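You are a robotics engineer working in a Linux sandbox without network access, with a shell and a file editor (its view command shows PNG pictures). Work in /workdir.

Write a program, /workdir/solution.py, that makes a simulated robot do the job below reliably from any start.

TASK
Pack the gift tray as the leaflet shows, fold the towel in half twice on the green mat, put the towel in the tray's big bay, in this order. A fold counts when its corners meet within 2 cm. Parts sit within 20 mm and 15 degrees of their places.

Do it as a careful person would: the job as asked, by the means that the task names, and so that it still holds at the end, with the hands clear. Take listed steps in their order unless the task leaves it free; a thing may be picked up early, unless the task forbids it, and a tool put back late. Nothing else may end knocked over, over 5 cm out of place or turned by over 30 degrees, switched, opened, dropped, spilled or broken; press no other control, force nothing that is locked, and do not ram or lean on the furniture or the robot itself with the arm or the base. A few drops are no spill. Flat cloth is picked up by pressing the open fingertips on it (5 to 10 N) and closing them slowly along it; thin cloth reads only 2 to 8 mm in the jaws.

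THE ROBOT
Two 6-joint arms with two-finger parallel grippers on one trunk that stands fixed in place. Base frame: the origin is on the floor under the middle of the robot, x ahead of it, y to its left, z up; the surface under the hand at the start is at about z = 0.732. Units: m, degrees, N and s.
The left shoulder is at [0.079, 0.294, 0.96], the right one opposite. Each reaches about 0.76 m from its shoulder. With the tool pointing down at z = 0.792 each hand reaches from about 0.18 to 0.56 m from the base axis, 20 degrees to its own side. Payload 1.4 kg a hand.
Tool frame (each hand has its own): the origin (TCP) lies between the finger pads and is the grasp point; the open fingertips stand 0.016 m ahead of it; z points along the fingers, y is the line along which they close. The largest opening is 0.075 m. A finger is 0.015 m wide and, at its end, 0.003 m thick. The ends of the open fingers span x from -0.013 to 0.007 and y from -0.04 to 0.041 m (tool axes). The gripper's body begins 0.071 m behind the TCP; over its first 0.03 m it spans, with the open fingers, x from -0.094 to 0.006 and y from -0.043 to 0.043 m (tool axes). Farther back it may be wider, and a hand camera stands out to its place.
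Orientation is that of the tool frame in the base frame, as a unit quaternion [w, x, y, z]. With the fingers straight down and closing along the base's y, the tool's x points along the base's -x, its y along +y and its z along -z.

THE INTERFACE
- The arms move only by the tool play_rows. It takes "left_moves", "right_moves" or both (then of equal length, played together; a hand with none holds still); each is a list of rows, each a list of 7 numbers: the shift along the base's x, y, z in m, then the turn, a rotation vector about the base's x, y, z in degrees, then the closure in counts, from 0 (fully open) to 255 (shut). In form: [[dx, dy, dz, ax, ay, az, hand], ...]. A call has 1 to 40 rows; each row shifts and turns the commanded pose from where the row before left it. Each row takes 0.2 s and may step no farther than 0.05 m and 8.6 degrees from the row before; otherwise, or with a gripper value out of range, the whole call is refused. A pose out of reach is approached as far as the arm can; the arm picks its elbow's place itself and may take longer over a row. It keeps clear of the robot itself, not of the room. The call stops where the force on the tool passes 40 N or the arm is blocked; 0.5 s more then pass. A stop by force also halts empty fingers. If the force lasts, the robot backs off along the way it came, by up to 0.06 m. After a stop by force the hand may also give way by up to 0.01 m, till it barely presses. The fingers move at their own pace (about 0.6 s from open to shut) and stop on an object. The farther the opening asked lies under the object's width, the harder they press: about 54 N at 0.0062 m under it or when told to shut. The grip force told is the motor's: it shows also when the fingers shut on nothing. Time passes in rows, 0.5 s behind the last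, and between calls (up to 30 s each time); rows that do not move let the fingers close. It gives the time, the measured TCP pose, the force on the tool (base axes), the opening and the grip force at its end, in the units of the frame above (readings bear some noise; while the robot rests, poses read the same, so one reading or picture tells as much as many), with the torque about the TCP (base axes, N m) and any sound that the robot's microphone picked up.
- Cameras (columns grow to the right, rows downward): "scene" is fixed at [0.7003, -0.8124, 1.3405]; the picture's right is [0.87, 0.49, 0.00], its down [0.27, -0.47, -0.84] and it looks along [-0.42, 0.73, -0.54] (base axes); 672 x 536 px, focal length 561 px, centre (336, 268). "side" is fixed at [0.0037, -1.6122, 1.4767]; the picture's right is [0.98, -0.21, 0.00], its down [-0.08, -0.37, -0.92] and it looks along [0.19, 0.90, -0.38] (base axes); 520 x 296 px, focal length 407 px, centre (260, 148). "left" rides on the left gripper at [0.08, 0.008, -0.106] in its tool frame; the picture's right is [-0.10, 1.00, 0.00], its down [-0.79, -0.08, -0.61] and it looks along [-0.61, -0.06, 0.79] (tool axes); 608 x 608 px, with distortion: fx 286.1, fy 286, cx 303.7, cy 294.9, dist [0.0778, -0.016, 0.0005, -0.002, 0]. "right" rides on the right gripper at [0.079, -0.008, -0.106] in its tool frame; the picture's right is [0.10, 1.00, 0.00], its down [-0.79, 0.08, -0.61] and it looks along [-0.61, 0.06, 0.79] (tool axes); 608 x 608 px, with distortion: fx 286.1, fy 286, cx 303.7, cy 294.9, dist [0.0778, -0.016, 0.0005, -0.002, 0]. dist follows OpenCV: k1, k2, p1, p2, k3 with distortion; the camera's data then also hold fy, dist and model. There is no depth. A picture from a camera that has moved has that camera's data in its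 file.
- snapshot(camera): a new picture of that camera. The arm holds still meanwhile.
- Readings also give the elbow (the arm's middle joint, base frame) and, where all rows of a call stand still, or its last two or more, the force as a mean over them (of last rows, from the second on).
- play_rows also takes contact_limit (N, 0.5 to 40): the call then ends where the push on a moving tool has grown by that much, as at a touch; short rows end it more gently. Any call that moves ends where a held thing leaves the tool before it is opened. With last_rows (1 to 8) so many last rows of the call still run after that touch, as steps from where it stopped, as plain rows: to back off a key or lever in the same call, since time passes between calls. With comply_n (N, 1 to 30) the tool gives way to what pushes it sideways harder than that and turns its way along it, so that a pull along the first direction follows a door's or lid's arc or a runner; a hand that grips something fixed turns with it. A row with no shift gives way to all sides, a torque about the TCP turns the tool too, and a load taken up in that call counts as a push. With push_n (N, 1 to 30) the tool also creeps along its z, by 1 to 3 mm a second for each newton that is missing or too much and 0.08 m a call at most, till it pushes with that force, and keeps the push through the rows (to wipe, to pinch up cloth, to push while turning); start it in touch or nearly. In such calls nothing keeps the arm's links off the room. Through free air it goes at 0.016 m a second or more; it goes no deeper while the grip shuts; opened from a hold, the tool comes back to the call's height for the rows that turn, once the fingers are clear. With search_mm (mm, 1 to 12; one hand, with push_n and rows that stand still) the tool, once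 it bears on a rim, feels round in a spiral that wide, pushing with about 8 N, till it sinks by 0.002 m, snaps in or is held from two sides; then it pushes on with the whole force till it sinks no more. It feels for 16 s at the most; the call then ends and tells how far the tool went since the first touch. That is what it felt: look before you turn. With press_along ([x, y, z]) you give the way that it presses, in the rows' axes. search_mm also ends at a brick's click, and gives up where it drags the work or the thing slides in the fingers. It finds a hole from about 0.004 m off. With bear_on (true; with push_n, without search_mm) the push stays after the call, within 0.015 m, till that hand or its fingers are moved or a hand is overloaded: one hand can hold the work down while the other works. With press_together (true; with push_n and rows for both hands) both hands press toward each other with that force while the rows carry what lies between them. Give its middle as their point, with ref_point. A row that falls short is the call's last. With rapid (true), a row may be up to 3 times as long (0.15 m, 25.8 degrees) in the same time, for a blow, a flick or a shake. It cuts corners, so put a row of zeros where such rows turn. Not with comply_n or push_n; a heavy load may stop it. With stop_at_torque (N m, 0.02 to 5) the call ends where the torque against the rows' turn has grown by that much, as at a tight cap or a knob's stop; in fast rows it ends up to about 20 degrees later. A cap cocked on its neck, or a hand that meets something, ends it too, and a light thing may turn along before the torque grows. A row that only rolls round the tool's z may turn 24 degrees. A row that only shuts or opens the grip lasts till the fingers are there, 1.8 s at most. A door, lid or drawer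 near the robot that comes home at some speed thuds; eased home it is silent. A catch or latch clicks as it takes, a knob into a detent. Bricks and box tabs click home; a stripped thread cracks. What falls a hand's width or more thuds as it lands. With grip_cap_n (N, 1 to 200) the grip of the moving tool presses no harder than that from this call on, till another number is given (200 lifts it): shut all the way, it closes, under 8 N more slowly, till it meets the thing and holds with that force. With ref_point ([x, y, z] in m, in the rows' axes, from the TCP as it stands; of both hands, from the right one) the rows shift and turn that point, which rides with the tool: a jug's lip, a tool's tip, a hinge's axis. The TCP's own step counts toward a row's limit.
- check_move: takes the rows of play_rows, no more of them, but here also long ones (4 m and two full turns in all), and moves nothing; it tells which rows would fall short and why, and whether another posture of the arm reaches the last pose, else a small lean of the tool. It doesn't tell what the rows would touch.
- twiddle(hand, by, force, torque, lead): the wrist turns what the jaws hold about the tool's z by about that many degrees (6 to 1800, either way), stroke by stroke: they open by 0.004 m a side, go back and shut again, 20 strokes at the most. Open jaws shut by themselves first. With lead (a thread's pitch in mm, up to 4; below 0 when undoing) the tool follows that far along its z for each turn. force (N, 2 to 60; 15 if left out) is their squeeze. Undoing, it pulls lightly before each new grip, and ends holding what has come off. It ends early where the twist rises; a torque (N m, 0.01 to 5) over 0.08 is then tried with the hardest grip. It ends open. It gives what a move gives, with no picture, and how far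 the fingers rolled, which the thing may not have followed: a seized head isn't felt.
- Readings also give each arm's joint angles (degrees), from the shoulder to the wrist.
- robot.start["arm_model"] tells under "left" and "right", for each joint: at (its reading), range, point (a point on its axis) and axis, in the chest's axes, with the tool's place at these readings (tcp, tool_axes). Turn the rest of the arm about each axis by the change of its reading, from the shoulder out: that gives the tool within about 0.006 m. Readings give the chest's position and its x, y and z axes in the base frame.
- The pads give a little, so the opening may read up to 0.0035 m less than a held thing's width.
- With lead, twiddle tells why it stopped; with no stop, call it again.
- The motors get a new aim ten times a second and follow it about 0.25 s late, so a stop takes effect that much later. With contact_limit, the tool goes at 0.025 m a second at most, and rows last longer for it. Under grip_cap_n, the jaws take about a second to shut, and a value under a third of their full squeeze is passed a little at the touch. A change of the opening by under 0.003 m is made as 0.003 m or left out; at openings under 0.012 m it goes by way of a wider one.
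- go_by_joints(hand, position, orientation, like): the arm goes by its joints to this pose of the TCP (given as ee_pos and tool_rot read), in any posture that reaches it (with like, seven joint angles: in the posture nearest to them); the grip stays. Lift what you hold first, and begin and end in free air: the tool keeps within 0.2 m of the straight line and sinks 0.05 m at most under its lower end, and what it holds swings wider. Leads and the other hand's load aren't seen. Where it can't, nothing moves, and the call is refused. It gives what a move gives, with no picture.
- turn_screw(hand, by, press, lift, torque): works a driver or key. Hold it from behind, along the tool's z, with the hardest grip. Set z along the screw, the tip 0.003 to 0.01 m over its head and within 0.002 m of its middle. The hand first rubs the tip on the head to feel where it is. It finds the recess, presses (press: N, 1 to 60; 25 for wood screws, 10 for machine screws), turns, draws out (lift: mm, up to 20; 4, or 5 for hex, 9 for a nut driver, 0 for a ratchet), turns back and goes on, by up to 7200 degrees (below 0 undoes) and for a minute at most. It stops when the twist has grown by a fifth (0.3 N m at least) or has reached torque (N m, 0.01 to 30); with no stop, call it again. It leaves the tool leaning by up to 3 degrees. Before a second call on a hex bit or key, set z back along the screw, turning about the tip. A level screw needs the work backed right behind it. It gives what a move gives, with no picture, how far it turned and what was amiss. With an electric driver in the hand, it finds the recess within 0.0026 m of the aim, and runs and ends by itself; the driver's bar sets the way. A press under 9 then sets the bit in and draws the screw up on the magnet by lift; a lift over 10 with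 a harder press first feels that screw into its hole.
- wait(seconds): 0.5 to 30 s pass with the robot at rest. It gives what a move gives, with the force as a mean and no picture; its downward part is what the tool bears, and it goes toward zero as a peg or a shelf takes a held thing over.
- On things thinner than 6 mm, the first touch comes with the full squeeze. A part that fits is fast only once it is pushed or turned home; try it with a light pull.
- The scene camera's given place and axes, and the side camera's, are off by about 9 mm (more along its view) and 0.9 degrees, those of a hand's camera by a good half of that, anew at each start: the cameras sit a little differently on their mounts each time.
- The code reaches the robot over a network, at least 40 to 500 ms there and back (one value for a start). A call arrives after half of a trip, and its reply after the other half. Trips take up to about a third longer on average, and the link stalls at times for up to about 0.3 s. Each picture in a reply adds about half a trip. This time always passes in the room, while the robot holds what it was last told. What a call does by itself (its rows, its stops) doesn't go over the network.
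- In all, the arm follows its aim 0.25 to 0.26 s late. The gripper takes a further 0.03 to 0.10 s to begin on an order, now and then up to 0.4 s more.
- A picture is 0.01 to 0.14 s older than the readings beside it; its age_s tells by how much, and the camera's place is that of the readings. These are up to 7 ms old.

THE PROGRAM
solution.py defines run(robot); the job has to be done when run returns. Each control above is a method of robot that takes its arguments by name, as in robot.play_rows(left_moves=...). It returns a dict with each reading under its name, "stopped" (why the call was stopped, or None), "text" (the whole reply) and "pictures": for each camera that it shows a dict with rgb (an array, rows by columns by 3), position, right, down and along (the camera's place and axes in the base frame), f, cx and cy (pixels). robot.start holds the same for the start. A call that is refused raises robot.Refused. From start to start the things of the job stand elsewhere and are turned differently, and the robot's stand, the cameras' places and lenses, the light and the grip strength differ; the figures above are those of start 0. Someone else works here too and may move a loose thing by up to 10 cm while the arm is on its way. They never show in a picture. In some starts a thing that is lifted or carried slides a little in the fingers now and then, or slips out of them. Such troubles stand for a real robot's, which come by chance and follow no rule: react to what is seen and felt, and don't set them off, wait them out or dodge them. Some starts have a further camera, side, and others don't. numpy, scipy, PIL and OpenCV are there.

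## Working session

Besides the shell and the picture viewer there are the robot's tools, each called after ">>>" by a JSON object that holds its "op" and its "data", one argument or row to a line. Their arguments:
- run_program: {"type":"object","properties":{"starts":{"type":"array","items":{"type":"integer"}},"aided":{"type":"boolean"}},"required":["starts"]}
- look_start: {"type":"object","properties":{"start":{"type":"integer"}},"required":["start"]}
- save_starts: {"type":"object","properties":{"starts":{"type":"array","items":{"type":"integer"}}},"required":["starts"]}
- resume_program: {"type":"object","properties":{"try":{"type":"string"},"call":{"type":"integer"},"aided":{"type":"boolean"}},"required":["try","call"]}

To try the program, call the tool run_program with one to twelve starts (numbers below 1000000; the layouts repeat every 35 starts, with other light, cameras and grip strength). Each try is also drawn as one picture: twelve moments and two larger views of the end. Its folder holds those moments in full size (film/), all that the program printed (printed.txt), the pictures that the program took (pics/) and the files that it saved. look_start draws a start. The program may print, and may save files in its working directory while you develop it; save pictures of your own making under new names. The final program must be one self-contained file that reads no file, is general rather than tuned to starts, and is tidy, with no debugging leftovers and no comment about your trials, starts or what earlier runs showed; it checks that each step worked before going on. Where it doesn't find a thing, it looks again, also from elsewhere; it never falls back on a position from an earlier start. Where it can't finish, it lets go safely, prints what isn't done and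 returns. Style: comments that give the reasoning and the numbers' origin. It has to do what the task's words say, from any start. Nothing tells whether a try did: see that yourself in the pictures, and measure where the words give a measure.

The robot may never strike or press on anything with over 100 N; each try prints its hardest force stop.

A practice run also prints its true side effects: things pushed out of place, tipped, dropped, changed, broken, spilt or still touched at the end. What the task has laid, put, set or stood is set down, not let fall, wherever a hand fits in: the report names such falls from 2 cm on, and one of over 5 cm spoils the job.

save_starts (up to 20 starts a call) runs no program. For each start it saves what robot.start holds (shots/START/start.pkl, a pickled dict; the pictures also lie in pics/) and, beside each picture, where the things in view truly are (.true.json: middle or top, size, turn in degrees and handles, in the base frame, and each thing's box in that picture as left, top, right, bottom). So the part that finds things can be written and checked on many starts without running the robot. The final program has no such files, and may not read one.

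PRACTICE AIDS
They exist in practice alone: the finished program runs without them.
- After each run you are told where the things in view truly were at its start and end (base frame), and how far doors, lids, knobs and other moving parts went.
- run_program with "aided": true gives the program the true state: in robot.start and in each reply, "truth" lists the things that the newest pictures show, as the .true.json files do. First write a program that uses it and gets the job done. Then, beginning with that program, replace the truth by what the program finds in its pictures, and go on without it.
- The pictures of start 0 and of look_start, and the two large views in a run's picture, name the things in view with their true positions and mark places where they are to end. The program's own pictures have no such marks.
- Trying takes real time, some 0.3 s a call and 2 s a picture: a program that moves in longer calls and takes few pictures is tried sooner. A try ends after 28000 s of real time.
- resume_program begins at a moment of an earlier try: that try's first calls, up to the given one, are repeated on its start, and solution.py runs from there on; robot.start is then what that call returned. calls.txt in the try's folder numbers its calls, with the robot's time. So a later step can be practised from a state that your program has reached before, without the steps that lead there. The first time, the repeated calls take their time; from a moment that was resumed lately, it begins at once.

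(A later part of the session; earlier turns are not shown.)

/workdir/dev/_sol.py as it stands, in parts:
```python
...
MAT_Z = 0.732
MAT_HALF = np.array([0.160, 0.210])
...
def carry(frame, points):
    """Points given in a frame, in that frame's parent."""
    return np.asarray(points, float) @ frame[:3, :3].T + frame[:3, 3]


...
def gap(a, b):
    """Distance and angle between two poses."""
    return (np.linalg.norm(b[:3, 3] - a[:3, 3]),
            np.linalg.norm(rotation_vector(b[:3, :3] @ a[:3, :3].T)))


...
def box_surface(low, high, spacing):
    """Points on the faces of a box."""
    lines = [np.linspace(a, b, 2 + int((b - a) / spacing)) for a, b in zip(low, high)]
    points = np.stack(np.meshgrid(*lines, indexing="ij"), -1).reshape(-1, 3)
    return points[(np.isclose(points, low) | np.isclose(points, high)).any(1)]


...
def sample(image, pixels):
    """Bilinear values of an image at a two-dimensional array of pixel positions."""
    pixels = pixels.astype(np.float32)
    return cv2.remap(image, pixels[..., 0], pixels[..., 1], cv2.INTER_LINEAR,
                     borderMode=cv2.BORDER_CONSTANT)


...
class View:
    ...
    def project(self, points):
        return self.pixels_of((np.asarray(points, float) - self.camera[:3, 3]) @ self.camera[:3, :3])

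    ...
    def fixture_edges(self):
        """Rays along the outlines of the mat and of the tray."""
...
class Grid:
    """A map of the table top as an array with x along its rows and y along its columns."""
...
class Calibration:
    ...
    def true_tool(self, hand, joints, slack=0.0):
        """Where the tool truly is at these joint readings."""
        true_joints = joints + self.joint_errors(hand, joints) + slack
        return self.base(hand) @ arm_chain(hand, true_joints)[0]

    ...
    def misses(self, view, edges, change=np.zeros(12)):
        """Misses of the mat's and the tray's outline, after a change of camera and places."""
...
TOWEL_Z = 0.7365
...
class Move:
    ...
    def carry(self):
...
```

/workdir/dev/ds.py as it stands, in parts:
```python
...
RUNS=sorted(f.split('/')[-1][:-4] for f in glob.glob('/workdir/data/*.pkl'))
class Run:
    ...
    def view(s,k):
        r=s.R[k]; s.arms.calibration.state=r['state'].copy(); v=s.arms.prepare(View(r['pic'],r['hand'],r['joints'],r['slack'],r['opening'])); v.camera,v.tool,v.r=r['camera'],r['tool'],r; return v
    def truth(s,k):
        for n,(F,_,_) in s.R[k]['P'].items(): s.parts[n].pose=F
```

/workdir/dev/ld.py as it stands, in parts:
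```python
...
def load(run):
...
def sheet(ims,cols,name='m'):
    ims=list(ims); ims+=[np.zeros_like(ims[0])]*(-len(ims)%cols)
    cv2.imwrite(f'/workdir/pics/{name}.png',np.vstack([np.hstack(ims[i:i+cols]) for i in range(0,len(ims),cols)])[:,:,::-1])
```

```bash
cd /workdir; for f in aid build truthsight e8 mkdata ds t_ev ld sh2 ev; do echo "#### $f"; cat dev/$f.py; done; ls data runs | head -150 | tr '\n' ' '
```

```text
#### aid
# ---- development harness (never part of the final program)
import pickle, time, traceback
np.set_printoptions(linewidth=220,suppress=True,precision=4)
def out(*a):
    with open('out.txt','a') as f: print(*a,file=f)
class Tap:
    """logs calls and keeps pictures"""
    def __init__(s,robot):
        s.robot=robot; s.start=robot.start; s.Refused=robot.Refused; s.log=[]; s.last=robot.start; s.T={}; s.n=0; s.t0=time.time(); s.note(robot.start)
    def note(s,r):
        T=r.get('truth') or []; T=T['things'] if isinstance(T,dict) else T
        for t in T: s.T[t['name']]=t
        return T
    def play_rows(s,**k):
        t=time.time(); r=s.robot.play_rows(**k); s.last=r; s.n+=1
        hs=[h for h in HANDS if h+'_moves' in k]
        out('#%d t%.1f (%.0f+%.1f)'%(s.n,r['t'],t-s.t0,time.time()-t),len(k[hs[0]+'_moves']),{a:b for a,b in k.items() if 'moves' not in a} or '',*[x for h in hs for x in (h[0],r[h+'_ee_pos'],np.delete(r[h+'_joint angles'],2).round().astype(int),'F',r[h+'_contact_force'],'w',r[h+'_gripper_width'],r[h+'_grasp_force'])],r['stopped'] or '', [l for l in r['text'].split('\n') if 'sound' in l.lower() or 'heard' in l.lower()] or '')
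        return r
    def snapshot(s,camera):
        t=time.time(); r=s.robot.snapshot(camera=camera); s.n+=1; T=s.note(r)
        s.log.append(dict(n=s.n,cam=camera,pic=dict(r['pictures'][camera]),truth=T,read={k:v for k,v in s.last.items() if k not in('pictures','truth','text')}))
        out('#%d snap'%s.n,camera,'idx',len(s.log)-1,'(%.1f)'%(time.time()-t))
        return r
    def save(s,**extra):
        pickle.dump(dict(log=s.log,T=s.T,**extra),open('log.pkl','wb'))
_pic=Arms.picture
def _picture(self,hand):
    v=_pic(self,hand); self.robot.log[-1].update(joints=v.joints,slack=v.slack,opening=v.opening,view=None); return v
Arms.picture=_picture
def gauge(arms,T):
    m=T['green mat']; return arms.calibration.mat@inverse(flat_pose(*m['top'][:2],MAT_Z,wrap(m['yaw']+90,180)))
NAMES=['blue left-foot slide','blue right-foot slide','soap bar','nail brush','bubble bath']
def run(robot):
    tap=Tap(robot); arms=Arms(tap)
    try: arms=experiment(tap,arms) or arms
    except Exception: out(traceback.format_exc()); print(traceback.format_exc()[-1200:])
    tap.save(state=arms.calibration.state,cov=arms.calibration.covariance,gains=arms.gains)
def checkpoint(tap,obj):
    class P(pickle.Pickler):
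        def persistent_id(s,o):
            if o is tap: return 'tap'
            if isinstance(o,type) and o.__name__ in globals() and globals()[o.__name__] is o: return 'cls:'+o.__name__
    with open('ck_%d.pkl'%tap.n,'wb') as f: P(f).dump((obj,tap.T))
    out('CHECKPOINT',tap.n)
def restore(tap,run,n):
    class U(pickle.Unpickler):
        def persistent_load(s,p): return tap if p=='tap' else globals()[p[4:]]
    obj,T=U(open(f'/workdir/runs/{run}/ck_{n}.pkl','rb')).load(); tap.T={**T,**tap.T}; tap.n=n; return obj
#### build
import glob,sys
def source(upto='z'):
    return ''.join(open(f).read() for f in sorted(glob.glob('/workdir/src/[a-z]_*.py')) if f.split('/')[-1][0]<=upto)
def load(upto='z'):
    import types; m=types.ModuleType('sol'); sys.modules['sol']=m; open('/workdir/dev/_sol.py','w').write(source(upto)); exec(compile(source(upto),'/workdir/dev/_sol.py','exec'),m.__dict__); return m
if __name__=='__main__':
    s=source()
    for f in sys.argv[1:]: s+='\n'+open('/workdir/dev/'+f).read()
    open('/workdir/solution.py','w').write(s)
#### truthsight
def true_pose(tap,arms,part,like=None):
    n=NAMES[['left slide','right slide','soap','brush','bottle'].index(part.name)]; t=tap.T[n]
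    F=gauge(arms,tap.T)@flat_pose(*t['centre'][:2],t['foot_top_z'][0],t['yaw']+(90 if 'slide' in n else 0))
    if like is not None:
        F=min((F@flat_pose(0,0,0,u-part.turns[0]) for u in (part.turns if len(part.turns)<4 else range(360))),key=lambda f:gap(f,like)[1])
    return F,t
def brief(t): return {k:v for k,v in t.items() if k not in('name','box','handles','kind')}
def _recheck(self,part,views):
    tap=self.arms.robot; F,t=true_pose(tap,self.arms,part,part.pose); d=inverse(part.pose)@F
    out('RECHECK',part.name,(d[:3,3]*1e3).round(1),round(yaw_of(d),1),brief(t)); tap.log[-1].update(part=part.name,kind='rest',prior=part.pose,state=self.arms.calibration.state.copy())
    part.pose=F; return True
def _in_hand(self,part,held,view):
    tap=self.arms.robot; P=view.tool@held; F,t=true_pose(tap,self.arms,part,P); d=inverse(P)@F
    out('INHAND',part.name,(d[:3,3]*1e3).round(1),round(yaw_of(d),1),'w',view.opening,brief(t)); tap.log[-1].update(part=part.name,kind='held',prior=P,state=self.arms.calibration.state.copy())
    return held
Scene.recheck=_recheck; Scene.in_hand=_in_hand
_nm=Scene.next_move
def _next(self,part):
    t=time.time(); pl=_nm(self,part)
    if pl:
        g=part.grips[pl.grip]; T=part.pose@g
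        out('PLAN',part.name,pl.hand,'c%.1f'%pl.cost,'tilt%d'%np.degrees(np.arcsin(-T[2,0])),'pin',((g[:3,3]+g[:3,:3]@PINCH)*1e3).round(),'hd%d'%np.degrees(np.arctan2(-g[0,1],g[1,1])),'w%d o%d'%(part.width(pl.grip)*1e3,pl.opening*1e3),'goal',pl.goal[:3,3].round(3),round(yaw_of(pl.goal)),'%.1fs'%(time.time()-t))
    return pl
Scene.next_move=_next
def _search(self,part):
    tap=self.arms.robot; hand=min(HANDS,key=lambda h:np.linalg.norm(self.arms.tool(h)[:3,3]-part.hint)); self.arms.grip([hand],OPEN,rows=2)
    self.look(hand); tap.snapshot('scene'); F,t=true_pose(tap,self.arms,part); out('SEARCH',part.name,part.hint,brief(t)); tap.log[-2].update(part=part.name,kind='lost'); part.pose=F
    if t['tilt']>20: raise Trouble('toppled '+part.name)
Scene.search=_search
#### e8
def experiment(tap,arms):
    views=survey(arms); sc=Scene(arms)
    for p in sc.parts: p.pose=true_pose(tap,arms,p)[0]
    sc.surroundings=find_surroundings(views,arms.calibration)
    for p in sc.parts:
        try: pack(sc,p)
        except Trouble as e: out('TROUBLE',e); print(e)
        except Exception: out(traceback.format_exc()); print(traceback.format_exc()[-500:]); break
    for h in HANDS: sc.go(h,PARKED[h])
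    tap.snapshot('scene')
    for p in sc.parts:
        F=inverse(arms.calibration.tray)@true_pose(tap,arms,p)[0]; print(p.name,((F[:2,3]-p.place)*1e3).round(),round(yaw_of(F)),end='; ')
#### mkdata
from ld import *
import sys
PN=['left slide','right slide','soap','brush','bottle']
for run in sys.argv[1:]:
    d=pickle.load(open(f'/workdir/runs/{run}/log.pkl','rb')); arms=Arms(FakeRobot(d['log'][0]['read'])); L=d['log']
    mk=lambda e: arms.prepare(View(e['pic'],e['cam'],e['joints'],e['slack'],e['opening']))
    ns=sum(map(len,SURVEY.values())); V=[mk(e) for e in L[:ns]]; ok=calibrate(arms,V); c=arms.calibration; R=[]; sur=find_surroundings(V,c); T={}
    for e in L[:ns]: T.update({t['name']:t for t in e['truth']})
    m=T['green mat']
    for i,e in enumerate(L):
        if e['cam'] not in HANDS: continue
        if i<ns: v=V[i]
        else: v=mk(e); c.loosen_tray(1.0,.2); c.refine([v],(3,2,1,1))
        G=c.mat@inverse(flat_pose(*m['top'][:2],MAT_Z,wrap(m['yaw']+90,180))); T.update({t['name']:t for t in e['truth']})
        P={p:(G@flat_pose(*T[n]['centre'][:2],T[n]['foot_top_z'][0],T[n]['yaw']+(90 if 'slide' in n else 0)),T[n]['tilt'],T[n]['centre'][2]) for p,n in zip(PN,NAMES) if n in T}
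        R.append(dict(i=i,pic=e['pic'],hand=e['cam'],joints=e['joints'],slack=e['slack'],opening=e['opening'],camera=v.camera,tool=v.tool,state=c.state.copy(),P=P,part=e.get('part'),kind=e.get('kind'),prior=e.get('prior'),G=G,towel=T.get('towel')))
    pickle.dump(dict(R=R,gains=arms.gains,sur=sur,read=L[0]['read'],cov=c.covariance),open(f'/workdir/data/{run}.pkl','wb')); print(run,ok,len(R),flush=True)
#### ds
from ld import *
import glob
RUNS=sorted(f.split('/')[-1][:-4] for f in glob.glob('/workdir/data/*.pkl'))
class Run:
    def __init__(s,run):
        s.name=run; d=pickle.load(open(f'/workdir/data/{run}.pkl','rb')); s.R=d['R']; s.arms=Arms(FakeRobot(d['read'])); s.arms.gains=d['gains']; s.arms.calibration.covariance=d['cov']
        s.scene=Scene(s.arms); s.scene.surroundings=d['sur']; s.parts={p.name:p for p in s.scene.parts}
    def view(s,k):
        r=s.R[k]; s.arms.calibration.state=r['state'].copy(); v=s.arms.prepare(View(r['pic'],r['hand'],r['joints'],r['slack'],r['opening'])); v.camera,v.tool,v.r=r['camera'],r['tool'],r; return v
    def truth(s,k):
        for n,(F,_,_) in s.R[k]['P'].items(): s.parts[n].pose=F
#### t_ev
from ds import *
import sys
def show(sc,part,F,size=260,extra=None):
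    lab=sum((k+1)*m.astype(np.uint8) for k,m in enumerate(sc.masks(part,F))); ims=[]
    E=np.max(sc.evidence,axis=0); im=np.dstack([128-100*E,128+100*E,128+0*E]).astype(np.uint8); im[~sc.clear]=30
    im=cv2.resize(im,(size,size),interpolation=cv2.INTER_AREA)
    for G,col in((F,(0,0,255)),(extra,(255,255,255))):
      if G is not None:
        for m in sc.masks(part,G):
            for c in cv2.findContours(cv2.resize(m.astype(np.uint8),(size,size),interpolation=cv2.INTER_LINEAR),cv2.RETR_LIST,cv2.CHAIN_APPROX_NONE)[0]: cv2.polylines(im,[c],True,col,1)
    return np.ascontiguousarray(im.transpose(1,0,2))
if __name__=='__main__':
    ims=[]
    for a in sys.argv[1:]:
        run,idx=a.split(':'); D=Run(run)
        for k in map(int,idx.split(',')):
            v=D.view(k); D.truth(k); p=D.parts[v.r['part']]; sc=facing_screen(v,p,p.pose,D.scene.backdrop(p)); im=show(sc,p,p.pose)
            cv2.putText(im,'%d %.2f'%(k,sc.score(p,p.pose)/sc.areas(p,p.pose)[0]),(3,14),0,.5,(255,255,0),1); ims.append(im)
    sheet(ims,6)
#### ld
import os; os.environ['OMP_NUM_THREADS']='1'
import build,pickle,time; build.load('y'); from sol import *
np.set_printoptions(linewidth=220,suppress=True,precision=4)
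class FakeRobot:
    def __init__(s,start): s.start=start
def load(run):
    d=pickle.load(open(f'/workdir/runs/{run}/log.pkl','rb')); arms=Arms(FakeRobot(d['log'][0]['read']))
    arms.calibration.state=d['state']; arms.calibration.covariance=d['cov']; arms.gains=d['gains']; V=[]
    for e in d['log']:
        if e['cam'] in HANDS: v=arms.prepare(View(e['pic'],e['cam'],e['joints'],e['slack'],e['opening']))
        else: v=View(e['pic']); v.classify(np.ones(3))
        v.e=e; V.append(v)
    m=d['T'].get('green mat'); G=arms.calibration.mat@inverse(flat_pose(*m['top'][:2],MAT_Z,wrap(m['yaw']+90,180))) if m else None
    return arms,V,d,G
NAMES=['blue left-foot slide','blue right-foot slide','soap bar','nail brush','bubble bath']
def crop(v,c,size,out=300,img=None):
    u=v.project(np.array([c]))[0]; z=((c-v.camera[:3,3])@v.camera[:3,2]); k=out/(size*286/z*(1+.5*np.sum(((u-v.centre)/286)**2)))
    M=np.array([[k,0,out/2-k*u[0]],[0,k,out/2-k*u[1]]]); return cv2.warpAffine(v.rgb if img is None else img,M,(out,out),flags=cv2.INTER_CUBIC),M
def sheet(ims,cols,name='m'):
    ims=list(ims); ims+=[np.zeros_like(ims[0])]*(-len(ims)%cols)
    cv2.imwrite(f'/workdir/pics/{name}.png',np.vstack([np.hstack(ims[i:i+cols]) for i in range(0,len(ims),cols)])[:,:,::-1])
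#### sh2
import sys,pickle,cv2,numpy as np
# usage: sh2.py cols x0 y0 x1 y1 scale run:idx,idx ...
cols=int(sys.argv[1]); x0,y0,x1,y1=map(int,sys.argv[2:6]); k=float(sys.argv[6]); ims=[]
for a in sys.argv[7:]:
    run,idx=a.split(':'); L=pickle.load(open(f'/workdir/runs/{run}/log.pkl','rb'))['log']
    for i in map(int,idx.split(',')):
        e=L[i]; im=np.zeros((y1-y0,x1-x0,3),np.uint8); c=e['pic']['rgb'][y0:y1,x0:x1]; im[:c.shape[0],:c.shape[1]]=c
        im=cv2.resize(im,None,fx=k,fy=k,interpolation=cv2.INTER_CUBIC if k>1 else cv2.INTER_AREA); cv2.putText(im,run[9:]+' '+str(i)+e['cam'][0],(3,14),0,.5,(255,255,0),1); ims.append(im)
ims+=[np.zeros_like(ims[0])]*(-len(ims)%cols)
cv2.imwrite('/workdir/pics/m.png',np.vstack([np.hstack(ims[i:i+cols]) for i in range(0,len(ims),cols)])[:,:,::-1])
#### ev
import sys,re,glob
for f in sorted(glob.glob(f'/workdir/runs/{sys.argv[1]}_*/out.txt')):
    print(f.split('/')[-2]); n=''
    for l in open(f):
        if l[0]=='#': n=l.split()[0]
        m=re.match(r'(RECHECK|INHAND) ([a-z ]+) \[(.*?)\] (\S+)',l)
        if m:
            v=[float(x) for x in m[3].split()]; t=int(re.search(r"'tilt': (\d+)",l)[1])
            if max(map(abs,v))>6 or abs(float(m[4]))>4 or t>4: print('  ',n,m[1],m[2],v,m[4],'tilt',t)
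        elif 'stopped' in l or l.startswith(('SEARCH','TROUBLE','Trace')): print('  ',l.strip()[:200])
data: 017_start12.pkl 017_start21.pkl 018_start0.pkl 018_start10.pkl 018_start18.pkl 018_start24.pkl 020_start1.pkl 020_start11.pkl 020_start2.pkl 020_start4.pkl 020_start5.pkl 020_start7.pkl 020_start8.pkl 020_start9.pkl  runs: 003_start0 004_start0 005_start0 005_start3 005_start6 006_start0 007_start0 007_start21 007_start24 008_start0 009_start0 009_start6 010_start0 011_start0 012_start0 012_start23 013_start0 013_start12 013_start18 013_start21 014_start0 014_start12 014_start18 014_start21 014_start3 014_start6 015_start0 016_start0 016_start12 016_start18 016_start21 016_start3 016_start6 017_start0 017_start12 017_start18 017_start21 018_start0 018_start10 018_start18 018_start24 019_start18 020_start1 020_start11 020_start2 020_start4 020_start5 020_start7 020_start8 020_start9 
```

View /workdir/start0/pics/000_scene.png

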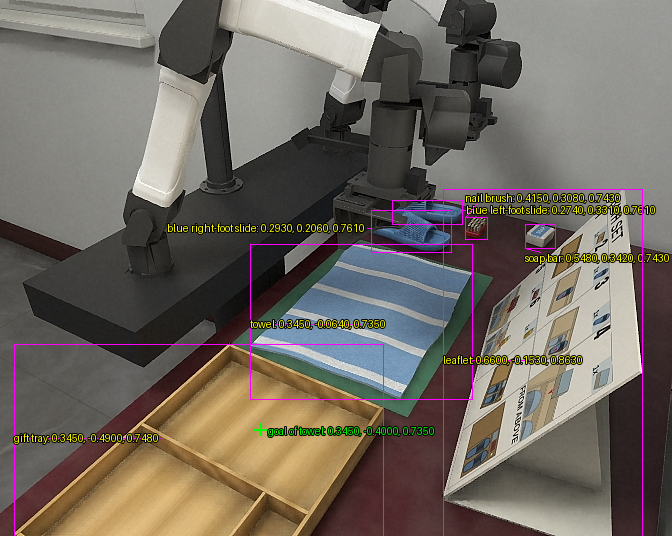

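```bash
cd /workdir/dev; cat > t_x.py <<'E'
from ds import *
D=Run('020_start7'); ims=[]
for k in (38,39,40,62,63,64):
    v=D.view(k); D.truth(k); im=v.rgb.copy()
    for p in D.scene.parts:
        for u in v.project(carry(p.pose,p.surface)): cv2.circle(im,tuple(int(x) for x in u),1,(255,255,0),-1)
    c=D.arms.calibration
    for u in v.project(carry(c.mat,box_surface((*-MAT_HALF,0),(*MAT_HALF,0),0.01))[np.abs(box_surface((*-MAT_HALF,0),(*MAT_HALF,0),0.01)[:,:2]/MAT_HALF).max(1)>.999]): cv2.circle(im,tuple(int(np.clip(x,-9,999)) for x in u),1,(255,0,0),-1)
    cv2.putText(im,str(k),(3,14),0,.5,(255,255,0),1); ims.append(cv2.resize(im,(456,456)))
    T=c.true_tool(v.hand,v.joints,v.slack); print(k,v.r['part'],v.joints,gap(T,v.tool),v.r['P'][v.r['part']][0][:3,3], v.r['prior'][:3,3])
sheet(ims,3)
E
python3 t_x.py
```

```text
38 right slide [-42.1  33.2  98.9  30.1  75.6 -41.7] (np.float64(0.00033380323409087123), np.float64(0.054487034363672214)) [ 0.4108 -0.5708  0.735 ] [ 0.4112 -0.5698  0.7346]
39 soap [  2.1  70.5  29.   49.3  65.7 -37.3] (np.float64(5.541845481437393e-05), np.float64(0.008295135228475827)) [0.6651 0.2278 0.73  ] [0.6647 0.228  0.73  ]
40 soap [  2.4  71.9  39.6  37.9  65.4 -37.6] (np.float64(0.0010653267105256822), np.float64(0.14623097669758003)) [0.6652 0.2278 0.73  ] [0.6651 0.2278 0.73  ]
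62 brush [-25.6  69.6  29.4  69.9 105.8  62. ] (np.float64(0.00026770097972950895), np.float64(0.05195705664318259)) [ 0.5435 -0.5446  0.735 ] [ 0.5452 -0.5416  0.7414]
63 bottle [13.5 71.9 25.4 43.2 87.3 -2.5] (np.float64(1.2511296169150598e-07), np.float64(0.0)) [0.6751 0.1463 0.73  ] [0.6746 0.1459 0.73  ]
64 bottle [13.8 70.2 36.2 34.4 87.4 -2.7] (np.float64(0.001877483421980027), np.float64(0.24469785957146548)) [0.6751 0.1463 0.73  ] [0.6751 0.1463 0.73  ]
```

View /workdir/pics/m.png

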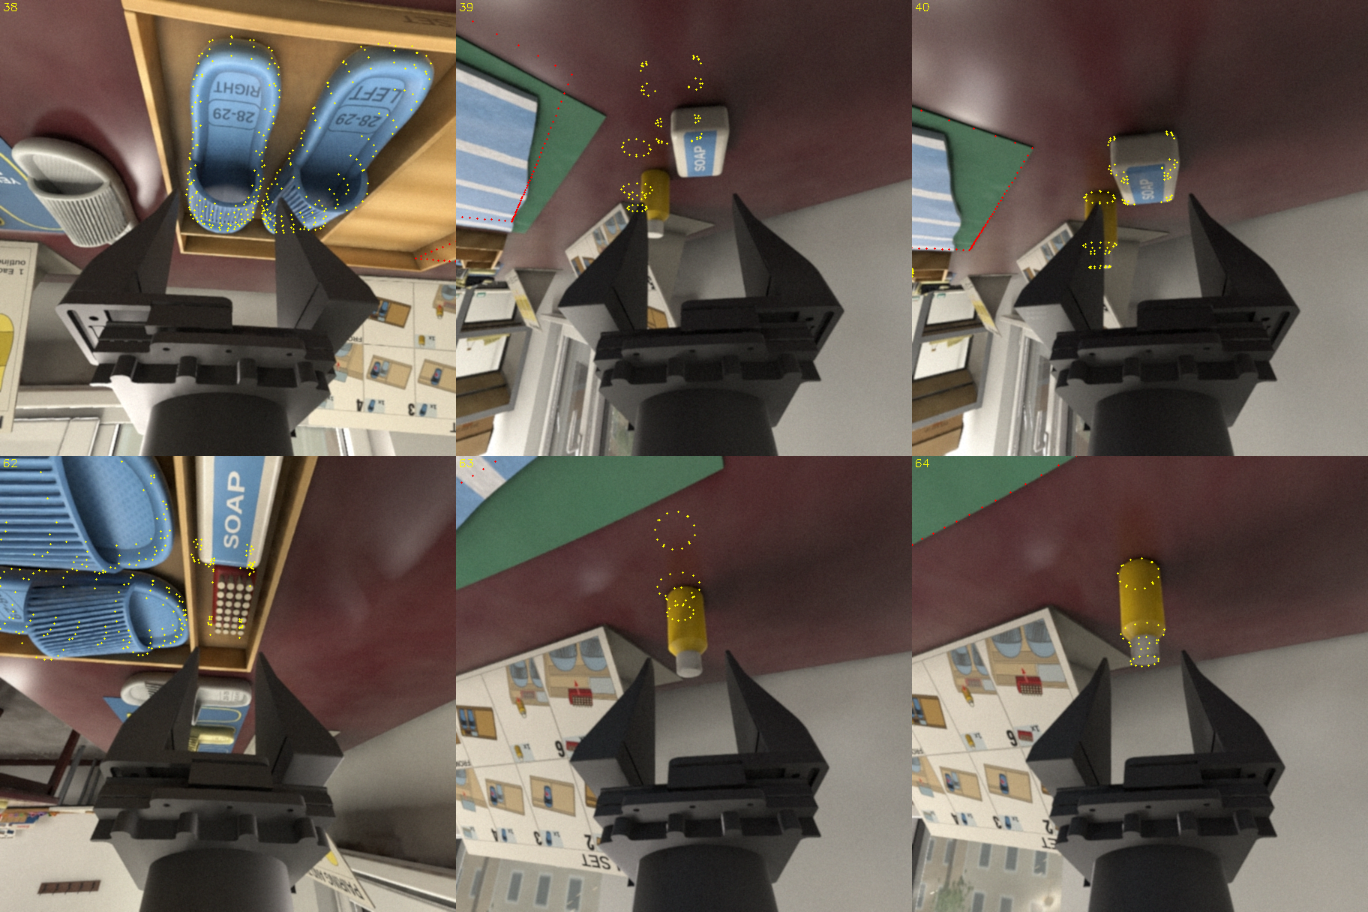

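```bash
cd /workdir; grep -n -B4 -A4 "idx 39 \|idx 63 " runs/020_start7/out.txt | cut -c1-260; cd dev; python3 - <<'E'
from ld import *
L=pickle.load(open('/workdir/runs/020_start7/log.pkl','rb'))['log']
for k in (38,39,40,62,63,64):
    e=L[k]; print(k,{a:b for a,b in e['pic'].items() if a in('age_s','position','along')}, e['read']['t'], e['read'][e['cam']+'_ee_pos'])
E
```

```text
157-RECHECK right slide [-0.4 -1.   0.4] -1.0 {'centre': [0.42, -0.572, 0.766], 'size': [0.075, 0.189, 0.062], 'yaw': -90.0, 'tilt': 0, 'foot_top_z': [0.735, 0.797]}
158-PLAN soap left c12.2 tilt36 pin [ 0. -0. 14.] hd180 w42 o62 goal [ 0.437 -0.014  0.736] 140 1.3s
159-#130 t202.2 (294+2.7) 9  r [0.2814, -0.4228, 0.971] [-29   0 106  68  90  -4] F [2.1, -1.0, 1.6] w 0.075 0.0  
160-#131 t205.4 (296+2.5) 13  l [0.6714, 0.2335, 0.8466] [  2  70  29  49  66 -37] F [-14.2, -0.5, -0.5] w 0.0619 0.1  
161:#132 snap left idx 39 (1.3)
162-RECHECK soap [-0.3 -0.2  0. ] -0.0 {'centre': [0.673, 0.227, 0.743], 'size': [0.06, 0.042, 0.026], 'yaw': 135.0, 'tilt': 0, 'foot_top_z': [0.73, 0.756]}
163-#133 t207.8 (300+1.7) 8  l [0.6692, 0.2305, 0.79] [  2  72  38  40  66 -38] F [0.5, 0.4, 0.4] w 0.0619 0.1  
164-#134 t209.0 (302+1.8) 3  l [0.6677, 0.2302, 0.7824] [  2  72  40  38  65 -38] F [5.8, 0.2, -0.8] w 0.0619 0.1  
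165-#135 t210.2 (304+1.2) 3  l [0.6688, 0.2292, 0.7871] [  2  72  40  38  65 -38] F [0.3, 2.4, -0.1] w 0.0619 0.1  
--
293-RECHECK brush [ 3.  -1.8 -6.4] -0.6 {'centre': [0.552, -0.546, 0.748], 'size': [0.06, 0.034, 0.026], 'yaw': -90.0, 'tilt': 0, 'foot_top_z': [0.735, 0.761]}
294-PLAN bottle left c7.4 tilt36 pin [ 0.  0. 45.] hd-90 w31 o51 goal [ 0.437 -0.014  0.736] 45 0.3s
295-#238 t367.4 (502+2.6) 12  r [0.2818, -0.4198, 0.9702] [-28   1 105  69  90  -3] F [3.1, -1.1, 1.0] w 0.075 0.2  
296-#239 t371.0 (505+3.7) 14  l [0.6815, 0.1449, 0.857] [14 72 25 43 87 -2] F [-13.0, 3.4, 0.4] w 0.0518 0.1  
297:#240 snap left idx 63 (1.1)
298-RECHECK bottle [ 0.4 -0.4  0. ] 0.0 {'centre': [0.683, 0.145, 0.766], 'size': [0.032, 0.032, 0.073], 'yaw': 74.0, 'tilt': 0, 'foot_top_z': [0.73, 0.803]}
299-#241 t373.0 (510+2.1) 6  l [0.6756, 0.1431, 0.8155] [14 72 34 37 87 -3] F [8.2, -1.6, 0.8] w 0.0518 0.0  
300-#242 t374.3 (512+1.4) 3  l [0.6756, 0.1443, 0.8181] [14 71 36 36 87 -3] F [14.5, -3.9, -1.4] w 0.0518 0.1  
301-#243 t375.5 (513+1.2) 3  l [0.6782, 0.143, 0.8236] [14 70 36 34 87 -3] F [5.0, -1.1, 0.4] w 0.0518 0.0  
38 {'position': array([ 0.2738, -0.5878,  0.8878]), 'along': array([ 0.8653,  0.0709, -0.4962]), 'age_s': 0.022} 198.2 [0.3874, -0.5777, 0.8202]
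39 {'position': array([0.5848, 0.3295, 0.8802]), 'along': array([ 0.6411, -0.7293, -0.2387]), 'age_s': 0.032} 205.4 [0.6714, 0.2335, 0.8466]
40 {'position': array([0.585 , 0.3266, 0.8211]), 'along': array([ 0.6304, -0.7382, -0.24  ]), 'age_s': 0.024} 210.2 [0.6688, 0.2292, 0.7871]
62 {'position': array([ 0.5362, -0.4341,  0.9029]), 'along': array([ 0.1033, -0.8335, -0.5427]), 'age_s': 0.039} 363.8 [0.5487, -0.5428, 0.8291]
63 {'position': array([0.56  , 0.1899, 0.8859]), 'along': array([ 0.9105, -0.3467, -0.2255]), 'age_s': 0.023} 371.0 [0.6815, 0.1449, 0.857]
64 {'position': array([0.5576, 0.1891, 0.856 ]), 'along': array([ 0.9087, -0.3506, -0.2266]), 'age_s': 0.016} 375.5 [0.6782, 0.143, 0.8236]
```

```bash
cd /workdir/dev; cat > t_x.py <<'E'
from ds import *
for run in RUNS:
    D=Run(run); o=[]
    for k in range(15,len(D.R)):
        v=D.view(k); c=D.arms.calibration; m=np.abs(np.concatenate(c.misses(v,v.fixture_edges())))
        if len(m)>15 and np.median(m)>1.5: o.append('%d%s J3=%d n%d m%.1f age%.2f'%(k,v.hand[0],v.joints[2],len(m),np.median(m),v.r['pic']['age_s']))
    print(run,len(D.R),'lowJ3',sum(r['joints'][2]<31 for r in D.R),o,flush=True)
E
time python3 t_x.py
```

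```text
017_start12 36 lowJ3 1 []
017_start21 36 lowJ3 3 ['17l J3=27 n155 m3.8 age0.02']
018_start0 111 lowJ3 0 ['75l J3=35 n84 m640.4 age0.03', '76l J3=39 n81 m675.3 age0.05', '77l J3=41 n58 m681.2 age0.04', '85r J3=65 n19 m50.8 age0.04', '86r J3=66 n33 m53.8 age0.03', '87r J3=60 n58 m32.9 age0.04', '88r J3=62 n74 m42.7 age0.03', '89r J3=63 n48 m30.5 age0.04', '90r J3=72 n46 m21.9 age0.02', '91r J3=77 n26 m78.4 age0.03', '92r J3=73 n59 m48.8 age0.02', '93r J3=57 n103 m56.4 age0.03', '94r J3=62 n86 m57.1 age0.03', '95r J3=62 n58 m55.3 age0.03', '96r J3=66 n143 m54.4 age0.03', '97r J3=71 n41 m61.7 age0.05', '98r J3=66 n93 m54.2 age0.05', '99r J3=56 n102 m57.1 age0.05', '100r J3=60 n109 m65.7 age0.03', '101r J3=61 n66 m60.7 age0.03', '102r J3=66 n144 m54.5 age0.05', '103r J3=69 n43 m59.2 age0.04', '104r J3=67 n58 m60.3 age0.03', '105r J3=56 n107 m53.8 age0.02', '106r J3=60 n124 m72.4 age0.04', '107r J3=60 n66 m63.9 age0.04', '108r J3=68 n101 m62.7 age0.05', '109r J3=71 n40 m66.0 age0.03', '110r J3=66 n107 m55.2 age0.03']
018_start10 74 lowJ3 0 ['60r J3=60 n82 m14.6 age0.05', '62l J3=56 n63 m884.5 age0.06', '63l J3=60 n72 m955.6 age0.03', '64l J3=61 n59 m1009.9 age0.05', '71r J3=50 n136 m56.7 age0.05', '72r J3=55 n222 m60.1 age0.05', '73r J3=47 n129 m51.9 age0.04']
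018_start18 74 lowJ3 0 ['38l J3=81 n117 m680.4 age0.03', '39l J3=83 n87 m922.5 age0.04', '40l J3=85 n88 m942.3 age0.05', '51l J3=47 n155 m1287.7 age0.06', '52l J3=47 n159 m1229.9 age0.04', '54l J3=72 n85 m2.0 age0.03', '72r J3=41 n258 m14.5 age0.05']
018_start24 62 lowJ3 0 ['27l J3=134 n102 m817.8 age0.09', '29l J3=133 n108 m850.9 age0.09', '31l J3=132 n107 m858.5 age0.08', '33l J3=132 n121 m828.7 age0.10', '35l J3=131 n122 m834.3 age0.10', '36l J3=129 n182 m1.7 age0.07', '37l J3=134 n137 m823.0 age0.07', '50l J3=114 n54 m832.0 age0.10', '51l J3=116 n61 m909.6 age0.09', '52l J3=117 n50 m931.2 age0.07']
020_start1 78 lowJ3 2 ['75r J3=54 n186 m23.1 age0.04']
020_start11 75 lowJ3 0 ['56l J3=142 n130 m3.5 age0.04']
020_start2 75 lowJ3 0 ['39l J3=41 n88 m784.6 age0.13', '40l J3=50 n107 m899.6 age0.12', '41l J3=52 n140 m663.7 age0.14']
020_start4 76 lowJ3 2 ['64l J3=37 n82 m713.7 age0.04', '65l J3=41 n71 m545.2 age0.02', '66l J3=43 n50 m611.9 age0.03', '68l J3=104 n90 m5.2 age0.02', '73r J3=53 n156 m22.3 age0.04']
020_start5 77 lowJ3 1 ['35r J3=67 n61 m1.6 age0.04', '39l J3=43 n65 m907.6 age0.05', '40l J3=48 n80 m1073.3 age0.05', '41l J3=50 n82 m1078.5 age0.03']
020_start7 79 lowJ3 3 ['16l J3=122 n35 m1.9 age0.04', '39l J3=29 n101 m34.5 age0.03', '56l J3=99 n114 m2.3 age0.04', '63l J3=25 n182 m96.5 age0.02', '64l J3=36 n134 m367.1 age0.02']
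020_start8 75 lowJ3 0 ['51l J3=102 n46 m629.3 age0.03', '52l J3=107 n37 m688.2 age0.03', '53l J3=108 n37 m684.5 age0.03', '63l J3=75 n63 m793.1 age0.05', '64l J3=78 n70 m854.3 age0.04', '65l J3=78 n57 m893.1 age0.03']
020_start9 98 lowJ3 6 ['38r J3=106 n64 m1.9 age0.05', '46l J3=95 n37 m28.8 age0.03', '64l J3=129 n53 m2.8 age0.03', '66l J3=128 n99 m3.2 age0.03', '73l J3=41 n48 m754.3 age0.04', '74l J3=41 n45 m753.0 age0.04']
real	0m11.125s
user	0m10.791s
sys	0m0.569s
```

```bash
cd /workdir; python3 dev/ev.py 020 | cut -c1-150; python3 dev/ev.py 018 | cut -c1-150 | head -60
```

```text
020_start1
   #143 RECHECK soap [8.3, 9.2, 0.0] 22.0 tilt 0
020_start11
020_start2
020_start4
   #159 INHAND soap [0.0, 9.7, 0.7] -0.2 tilt 1
   #166 INHAND soap [-0.0, 8.8, 0.2] -0.3 tilt 0
   #169 RECHECK soap [0.1, 9.1, 0.5] -0.3 tilt 0
020_start5
020_start7
   #237 RECHECK brush [3.0, -1.8, -6.4] -0.6 tilt 0
   #251 INHAND bottle [-2.5, -2.8, 7.9] -0.0 tilt 0
   #278 t423.9 (592+6.6) 34  r [0.5174, -0.1005, 0.8479] [24 40 83 30 91  4] F [1.3, 0.3, 0.4] w 0.0 39.8 stopped in row 7 (right hand): the held thin
   SEARCH bottle [ 0.5084 -0.1016  0.8417] {'centre': [0.499, -0.072, 0.773], 'size': [0.032, 0.032, 0.073], 'yaw': 30.0, 'tilt': 0, 'foot_top_z': [0.
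020_start8
020_start9
   #186 RECHECK soap [0.3, 4.1, 0.0] -10.0 tilt 0
   #191 t333.1 (424+1.2) 6  l [0.6465, 0.4136, 0.7962] [ -3  78  28  53 133  59] F [13.9, -1.0, -2.2] w 0.0617 0.0 stopped in row 2 (left hand): the f
   #193 t336.1 (427+1.4) 4  l [0.6352, 0.413, 0.7992] [ -3  77  27  57 134  59] F [3.1, -0.1, -2.5] w 0.0617 0.1 stopped in row 4 (left hand): the for
   #200 t346.4 (439+0.9) 5  l [0.6556, 0.4133, 0.8088] [ -3  76  29  50 133  59] F [13.7, -0.2, -1.8] w 0.0617 0.1 stopped in row 2 (left hand): the f
   #202 t349.6 (441+1.5) 4  l [0.6383, 0.412, 0.8037] [ -2  77  28  56 134  59] F [-0.9, -0.2, -3.2] w 0.0617 0.0 stopped in row 4 (left hand): the fo
   #223 INHAND soap [6.2, 0.3, 2.0] -0.5 tilt 1
   #229 INHAND soap [7.4, 0.3, 1.3] -1.2 tilt 0
   #232 RECHECK soap [7.4, 0.3, 1.3] -1.1 tilt 0
   TROUBLE the soap did not get to its place
018_start0
   #57 t82.4 (109+1.6) 3  l [0.2955, 0.3338, 0.7553] [ -8  20 139  14  91   2] F [0.6, 0.4, 0.5] w 0.0592 0.0 stopped in row 3 (left hand): the held t
   #67 t96.2 (128+2.6) 3  l [0.2935, 0.3357, 0.7549] [ -8  20 139  14  91   2] F [-1.2, -0.3, 0.0] w 0.0592 0.4 stopped in row 3 (left hand): the held
   #79 t111.9 (149+2.1) 3  l [0.2934, 0.3365, 0.756] [ -9  20 139  14  91   3] F [-0.1, -0.3, -0.4] w 0.0589 0.1 stopped in row 3 (left hand): the hel
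   #103 t144.5 (187+1.5) 3  l [0.2921, 0.3368, 0.7555] [ -9  20 140  14  91   5] F [-1.4, -0.5, 1.2] w 0.0592 0.3 stopped in row 3 (left hand): the he
   TROUBLE the left slide did not get to its place
   TROUBLE the right slide did not get to its place
   #191 t270.6 (372+6.9) 26  l [0.4778, 0.08, 0.7877] [ 26  47  83  33  80 -28] F [1.4, 0.2, -0.3] w 0.0 41.5 stopped in row 15 (left hand): the held 
   #192 INHAND soap [38.8, 24.5, -33.7] 7.6 tilt 5
   #197 INHAND soap [154.0, 180.1, -0.7] 41.2 tilt 5
   #200 RECHECK soap [153.8, 180.3, -1.3] 41.2 tilt 5
   #202 RECHECK soap [0.1, -0.1, 0.0] -0.0 tilt 5
   #206 RECHECK soap [0.0, -0.1, 0.0] -0.0 tilt 5
   #213 INHAND soap [-0.1, -0.7, -0.6] 0.1 tilt 6
   #216 INHAND soap [0.8, -0.0, -0.6] -0.4 tilt 5
   #221 INHAND soap [0.2, 0.4, -0.6] -0.3 tilt 5
   #239 t345.5 (495+4.2) 29  r [0.4241, -0.1536, 0.82] [ 21  26 111  22  88   0] F [0.3, 0.1, 0.1] w 0.0 41.6 stopped in row 8 (right hand): the held 
   #240 INHAND soap [-31.1, -15.4, -48.0] 13.1 tilt 0
   #246 INHAND soap [-400.8, -42.9, 2.4] 35.0 tilt 0
   #249 RECHECK soap [-400.7, -42.6, 2.4] 35.0 tilt 0
   #373 INHAND bottle [-4.2, -2.0, -2.3] -0.1 tilt 8
   #380 INHAND bottle [8.7, -1.0, 1.6] 1.1 tilt 19
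   #383 RECHECK bottle [7.1, 1.2, 4.0] 1.1 tilt 0
   #454 INHAND bottle [-0.7, -3.5, 2.2] -0.0 tilt 9
   #457 RECHECK bottle [-1.2, -8.4, 3.5] -0.0 tilt 0
   TROUBLE the bottle did not get to its place
018_start10
   #49 RECHECK left slide [6.1, -5.9, 0.0] -1.0 tilt 0
   TROUBLE the left slide did not get to its place
   TROUBLE the right slide did not get to its place
018_start18
   #36 RECHECK left slide [-2.9, -30.3, 0.0] -3.0 tilt 0
   #48 t88.0 (107+2.2) 3  l [0.4226, 0.3739, 0.7556] [-13  33 118  12  82 -20] F [-1.1, -0.6, 0.2] w 0.059 0.5 stopped in row 3 (left hand): the held 
   #97 t169.9 (203+2.3) 3  l [0.4193, 0.3687, 0.7548] [-12  32 119  10  83 -18] F [0.7, -0.1, 0.1] w 0.059 0.2 stopped in row 3 (left hand): the held 
   TROUBLE the left slide did not get to its place
   #110 t193.1 (231+1.6) 3  l [0.3263, 0.2164, 0.7536] [ 17  18 145  -5  92   9] F [1.2, 0.8, 0.3] w 0.0597 0.3 stopped in row 3 (left hand): the held
   TROUBLE the right slide did not get to its place
018_start24
   #36 RECHECK left slide [-41.8, 51.4, 0.0] 3.0 tilt 0
   TROUBLE the left slide did not get to its place
   #121 t170.4 (221+1.6) 3  l [0.3061, 0.4388, 0.7526] [-29  24 135  11  82 -32] F [1.4, -0.2, -0.4] w 0.06 0.7 stopped in row 3 (left hand): the held
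   TROUBLE the right slide did not get to its place
   TROUBLE no hand can take the soap
```

```bash
cd /workdir/dev; cat > t_x.py <<'E'
from ds import *
ims=[]
for run in ('020_start1','020_start8','018_start24'):
    D=Run(run); V=[D.view(k) for k in range(15)]; c=D.arms.calibration
    g=Grid((-.2,-.25),(.2,.25),.001); P=carry(c.mat,np.dstack([g.points,np.full(g.shape,TOWEL_Z-MAT_Z)]))
    S=np.array([sample(v.rgb,v.project(P)) for v in V]).astype(float); W=np.array([sample(v.clear.astype(np.float32),v.project(P))>.9 for v in V])
    S[~W]=np.nan; im=np.nan_to_num(np.nanmedian(S,0)); ims.append(im.astype(np.uint8))
    b=(im[100:300,:,2]-im[100:300,:,0]).mean(0)/im[100:300].sum(2).mean(0); e=np.flatnonzero(np.diff((b>.07).astype(int)))-250+.5; print(e)
sheet(ims,3)
E
python3 t_x.py 2>/dev/null
```

```text
[-196.5 -177.5 -159.5  -87.5  -70.5    4.5   20.5   94.5  109.5  183.5  196.5  202.5  220.5]
[-187.5 -182.5 -157.5  -90.5  -67.5    0.5   23.5   91.5  112.5  182.5  239.5]
[-187.5 -181.5 -157.5  -89.5  -67.5    0.5   22.5   90.5  112.5  181.5]
```

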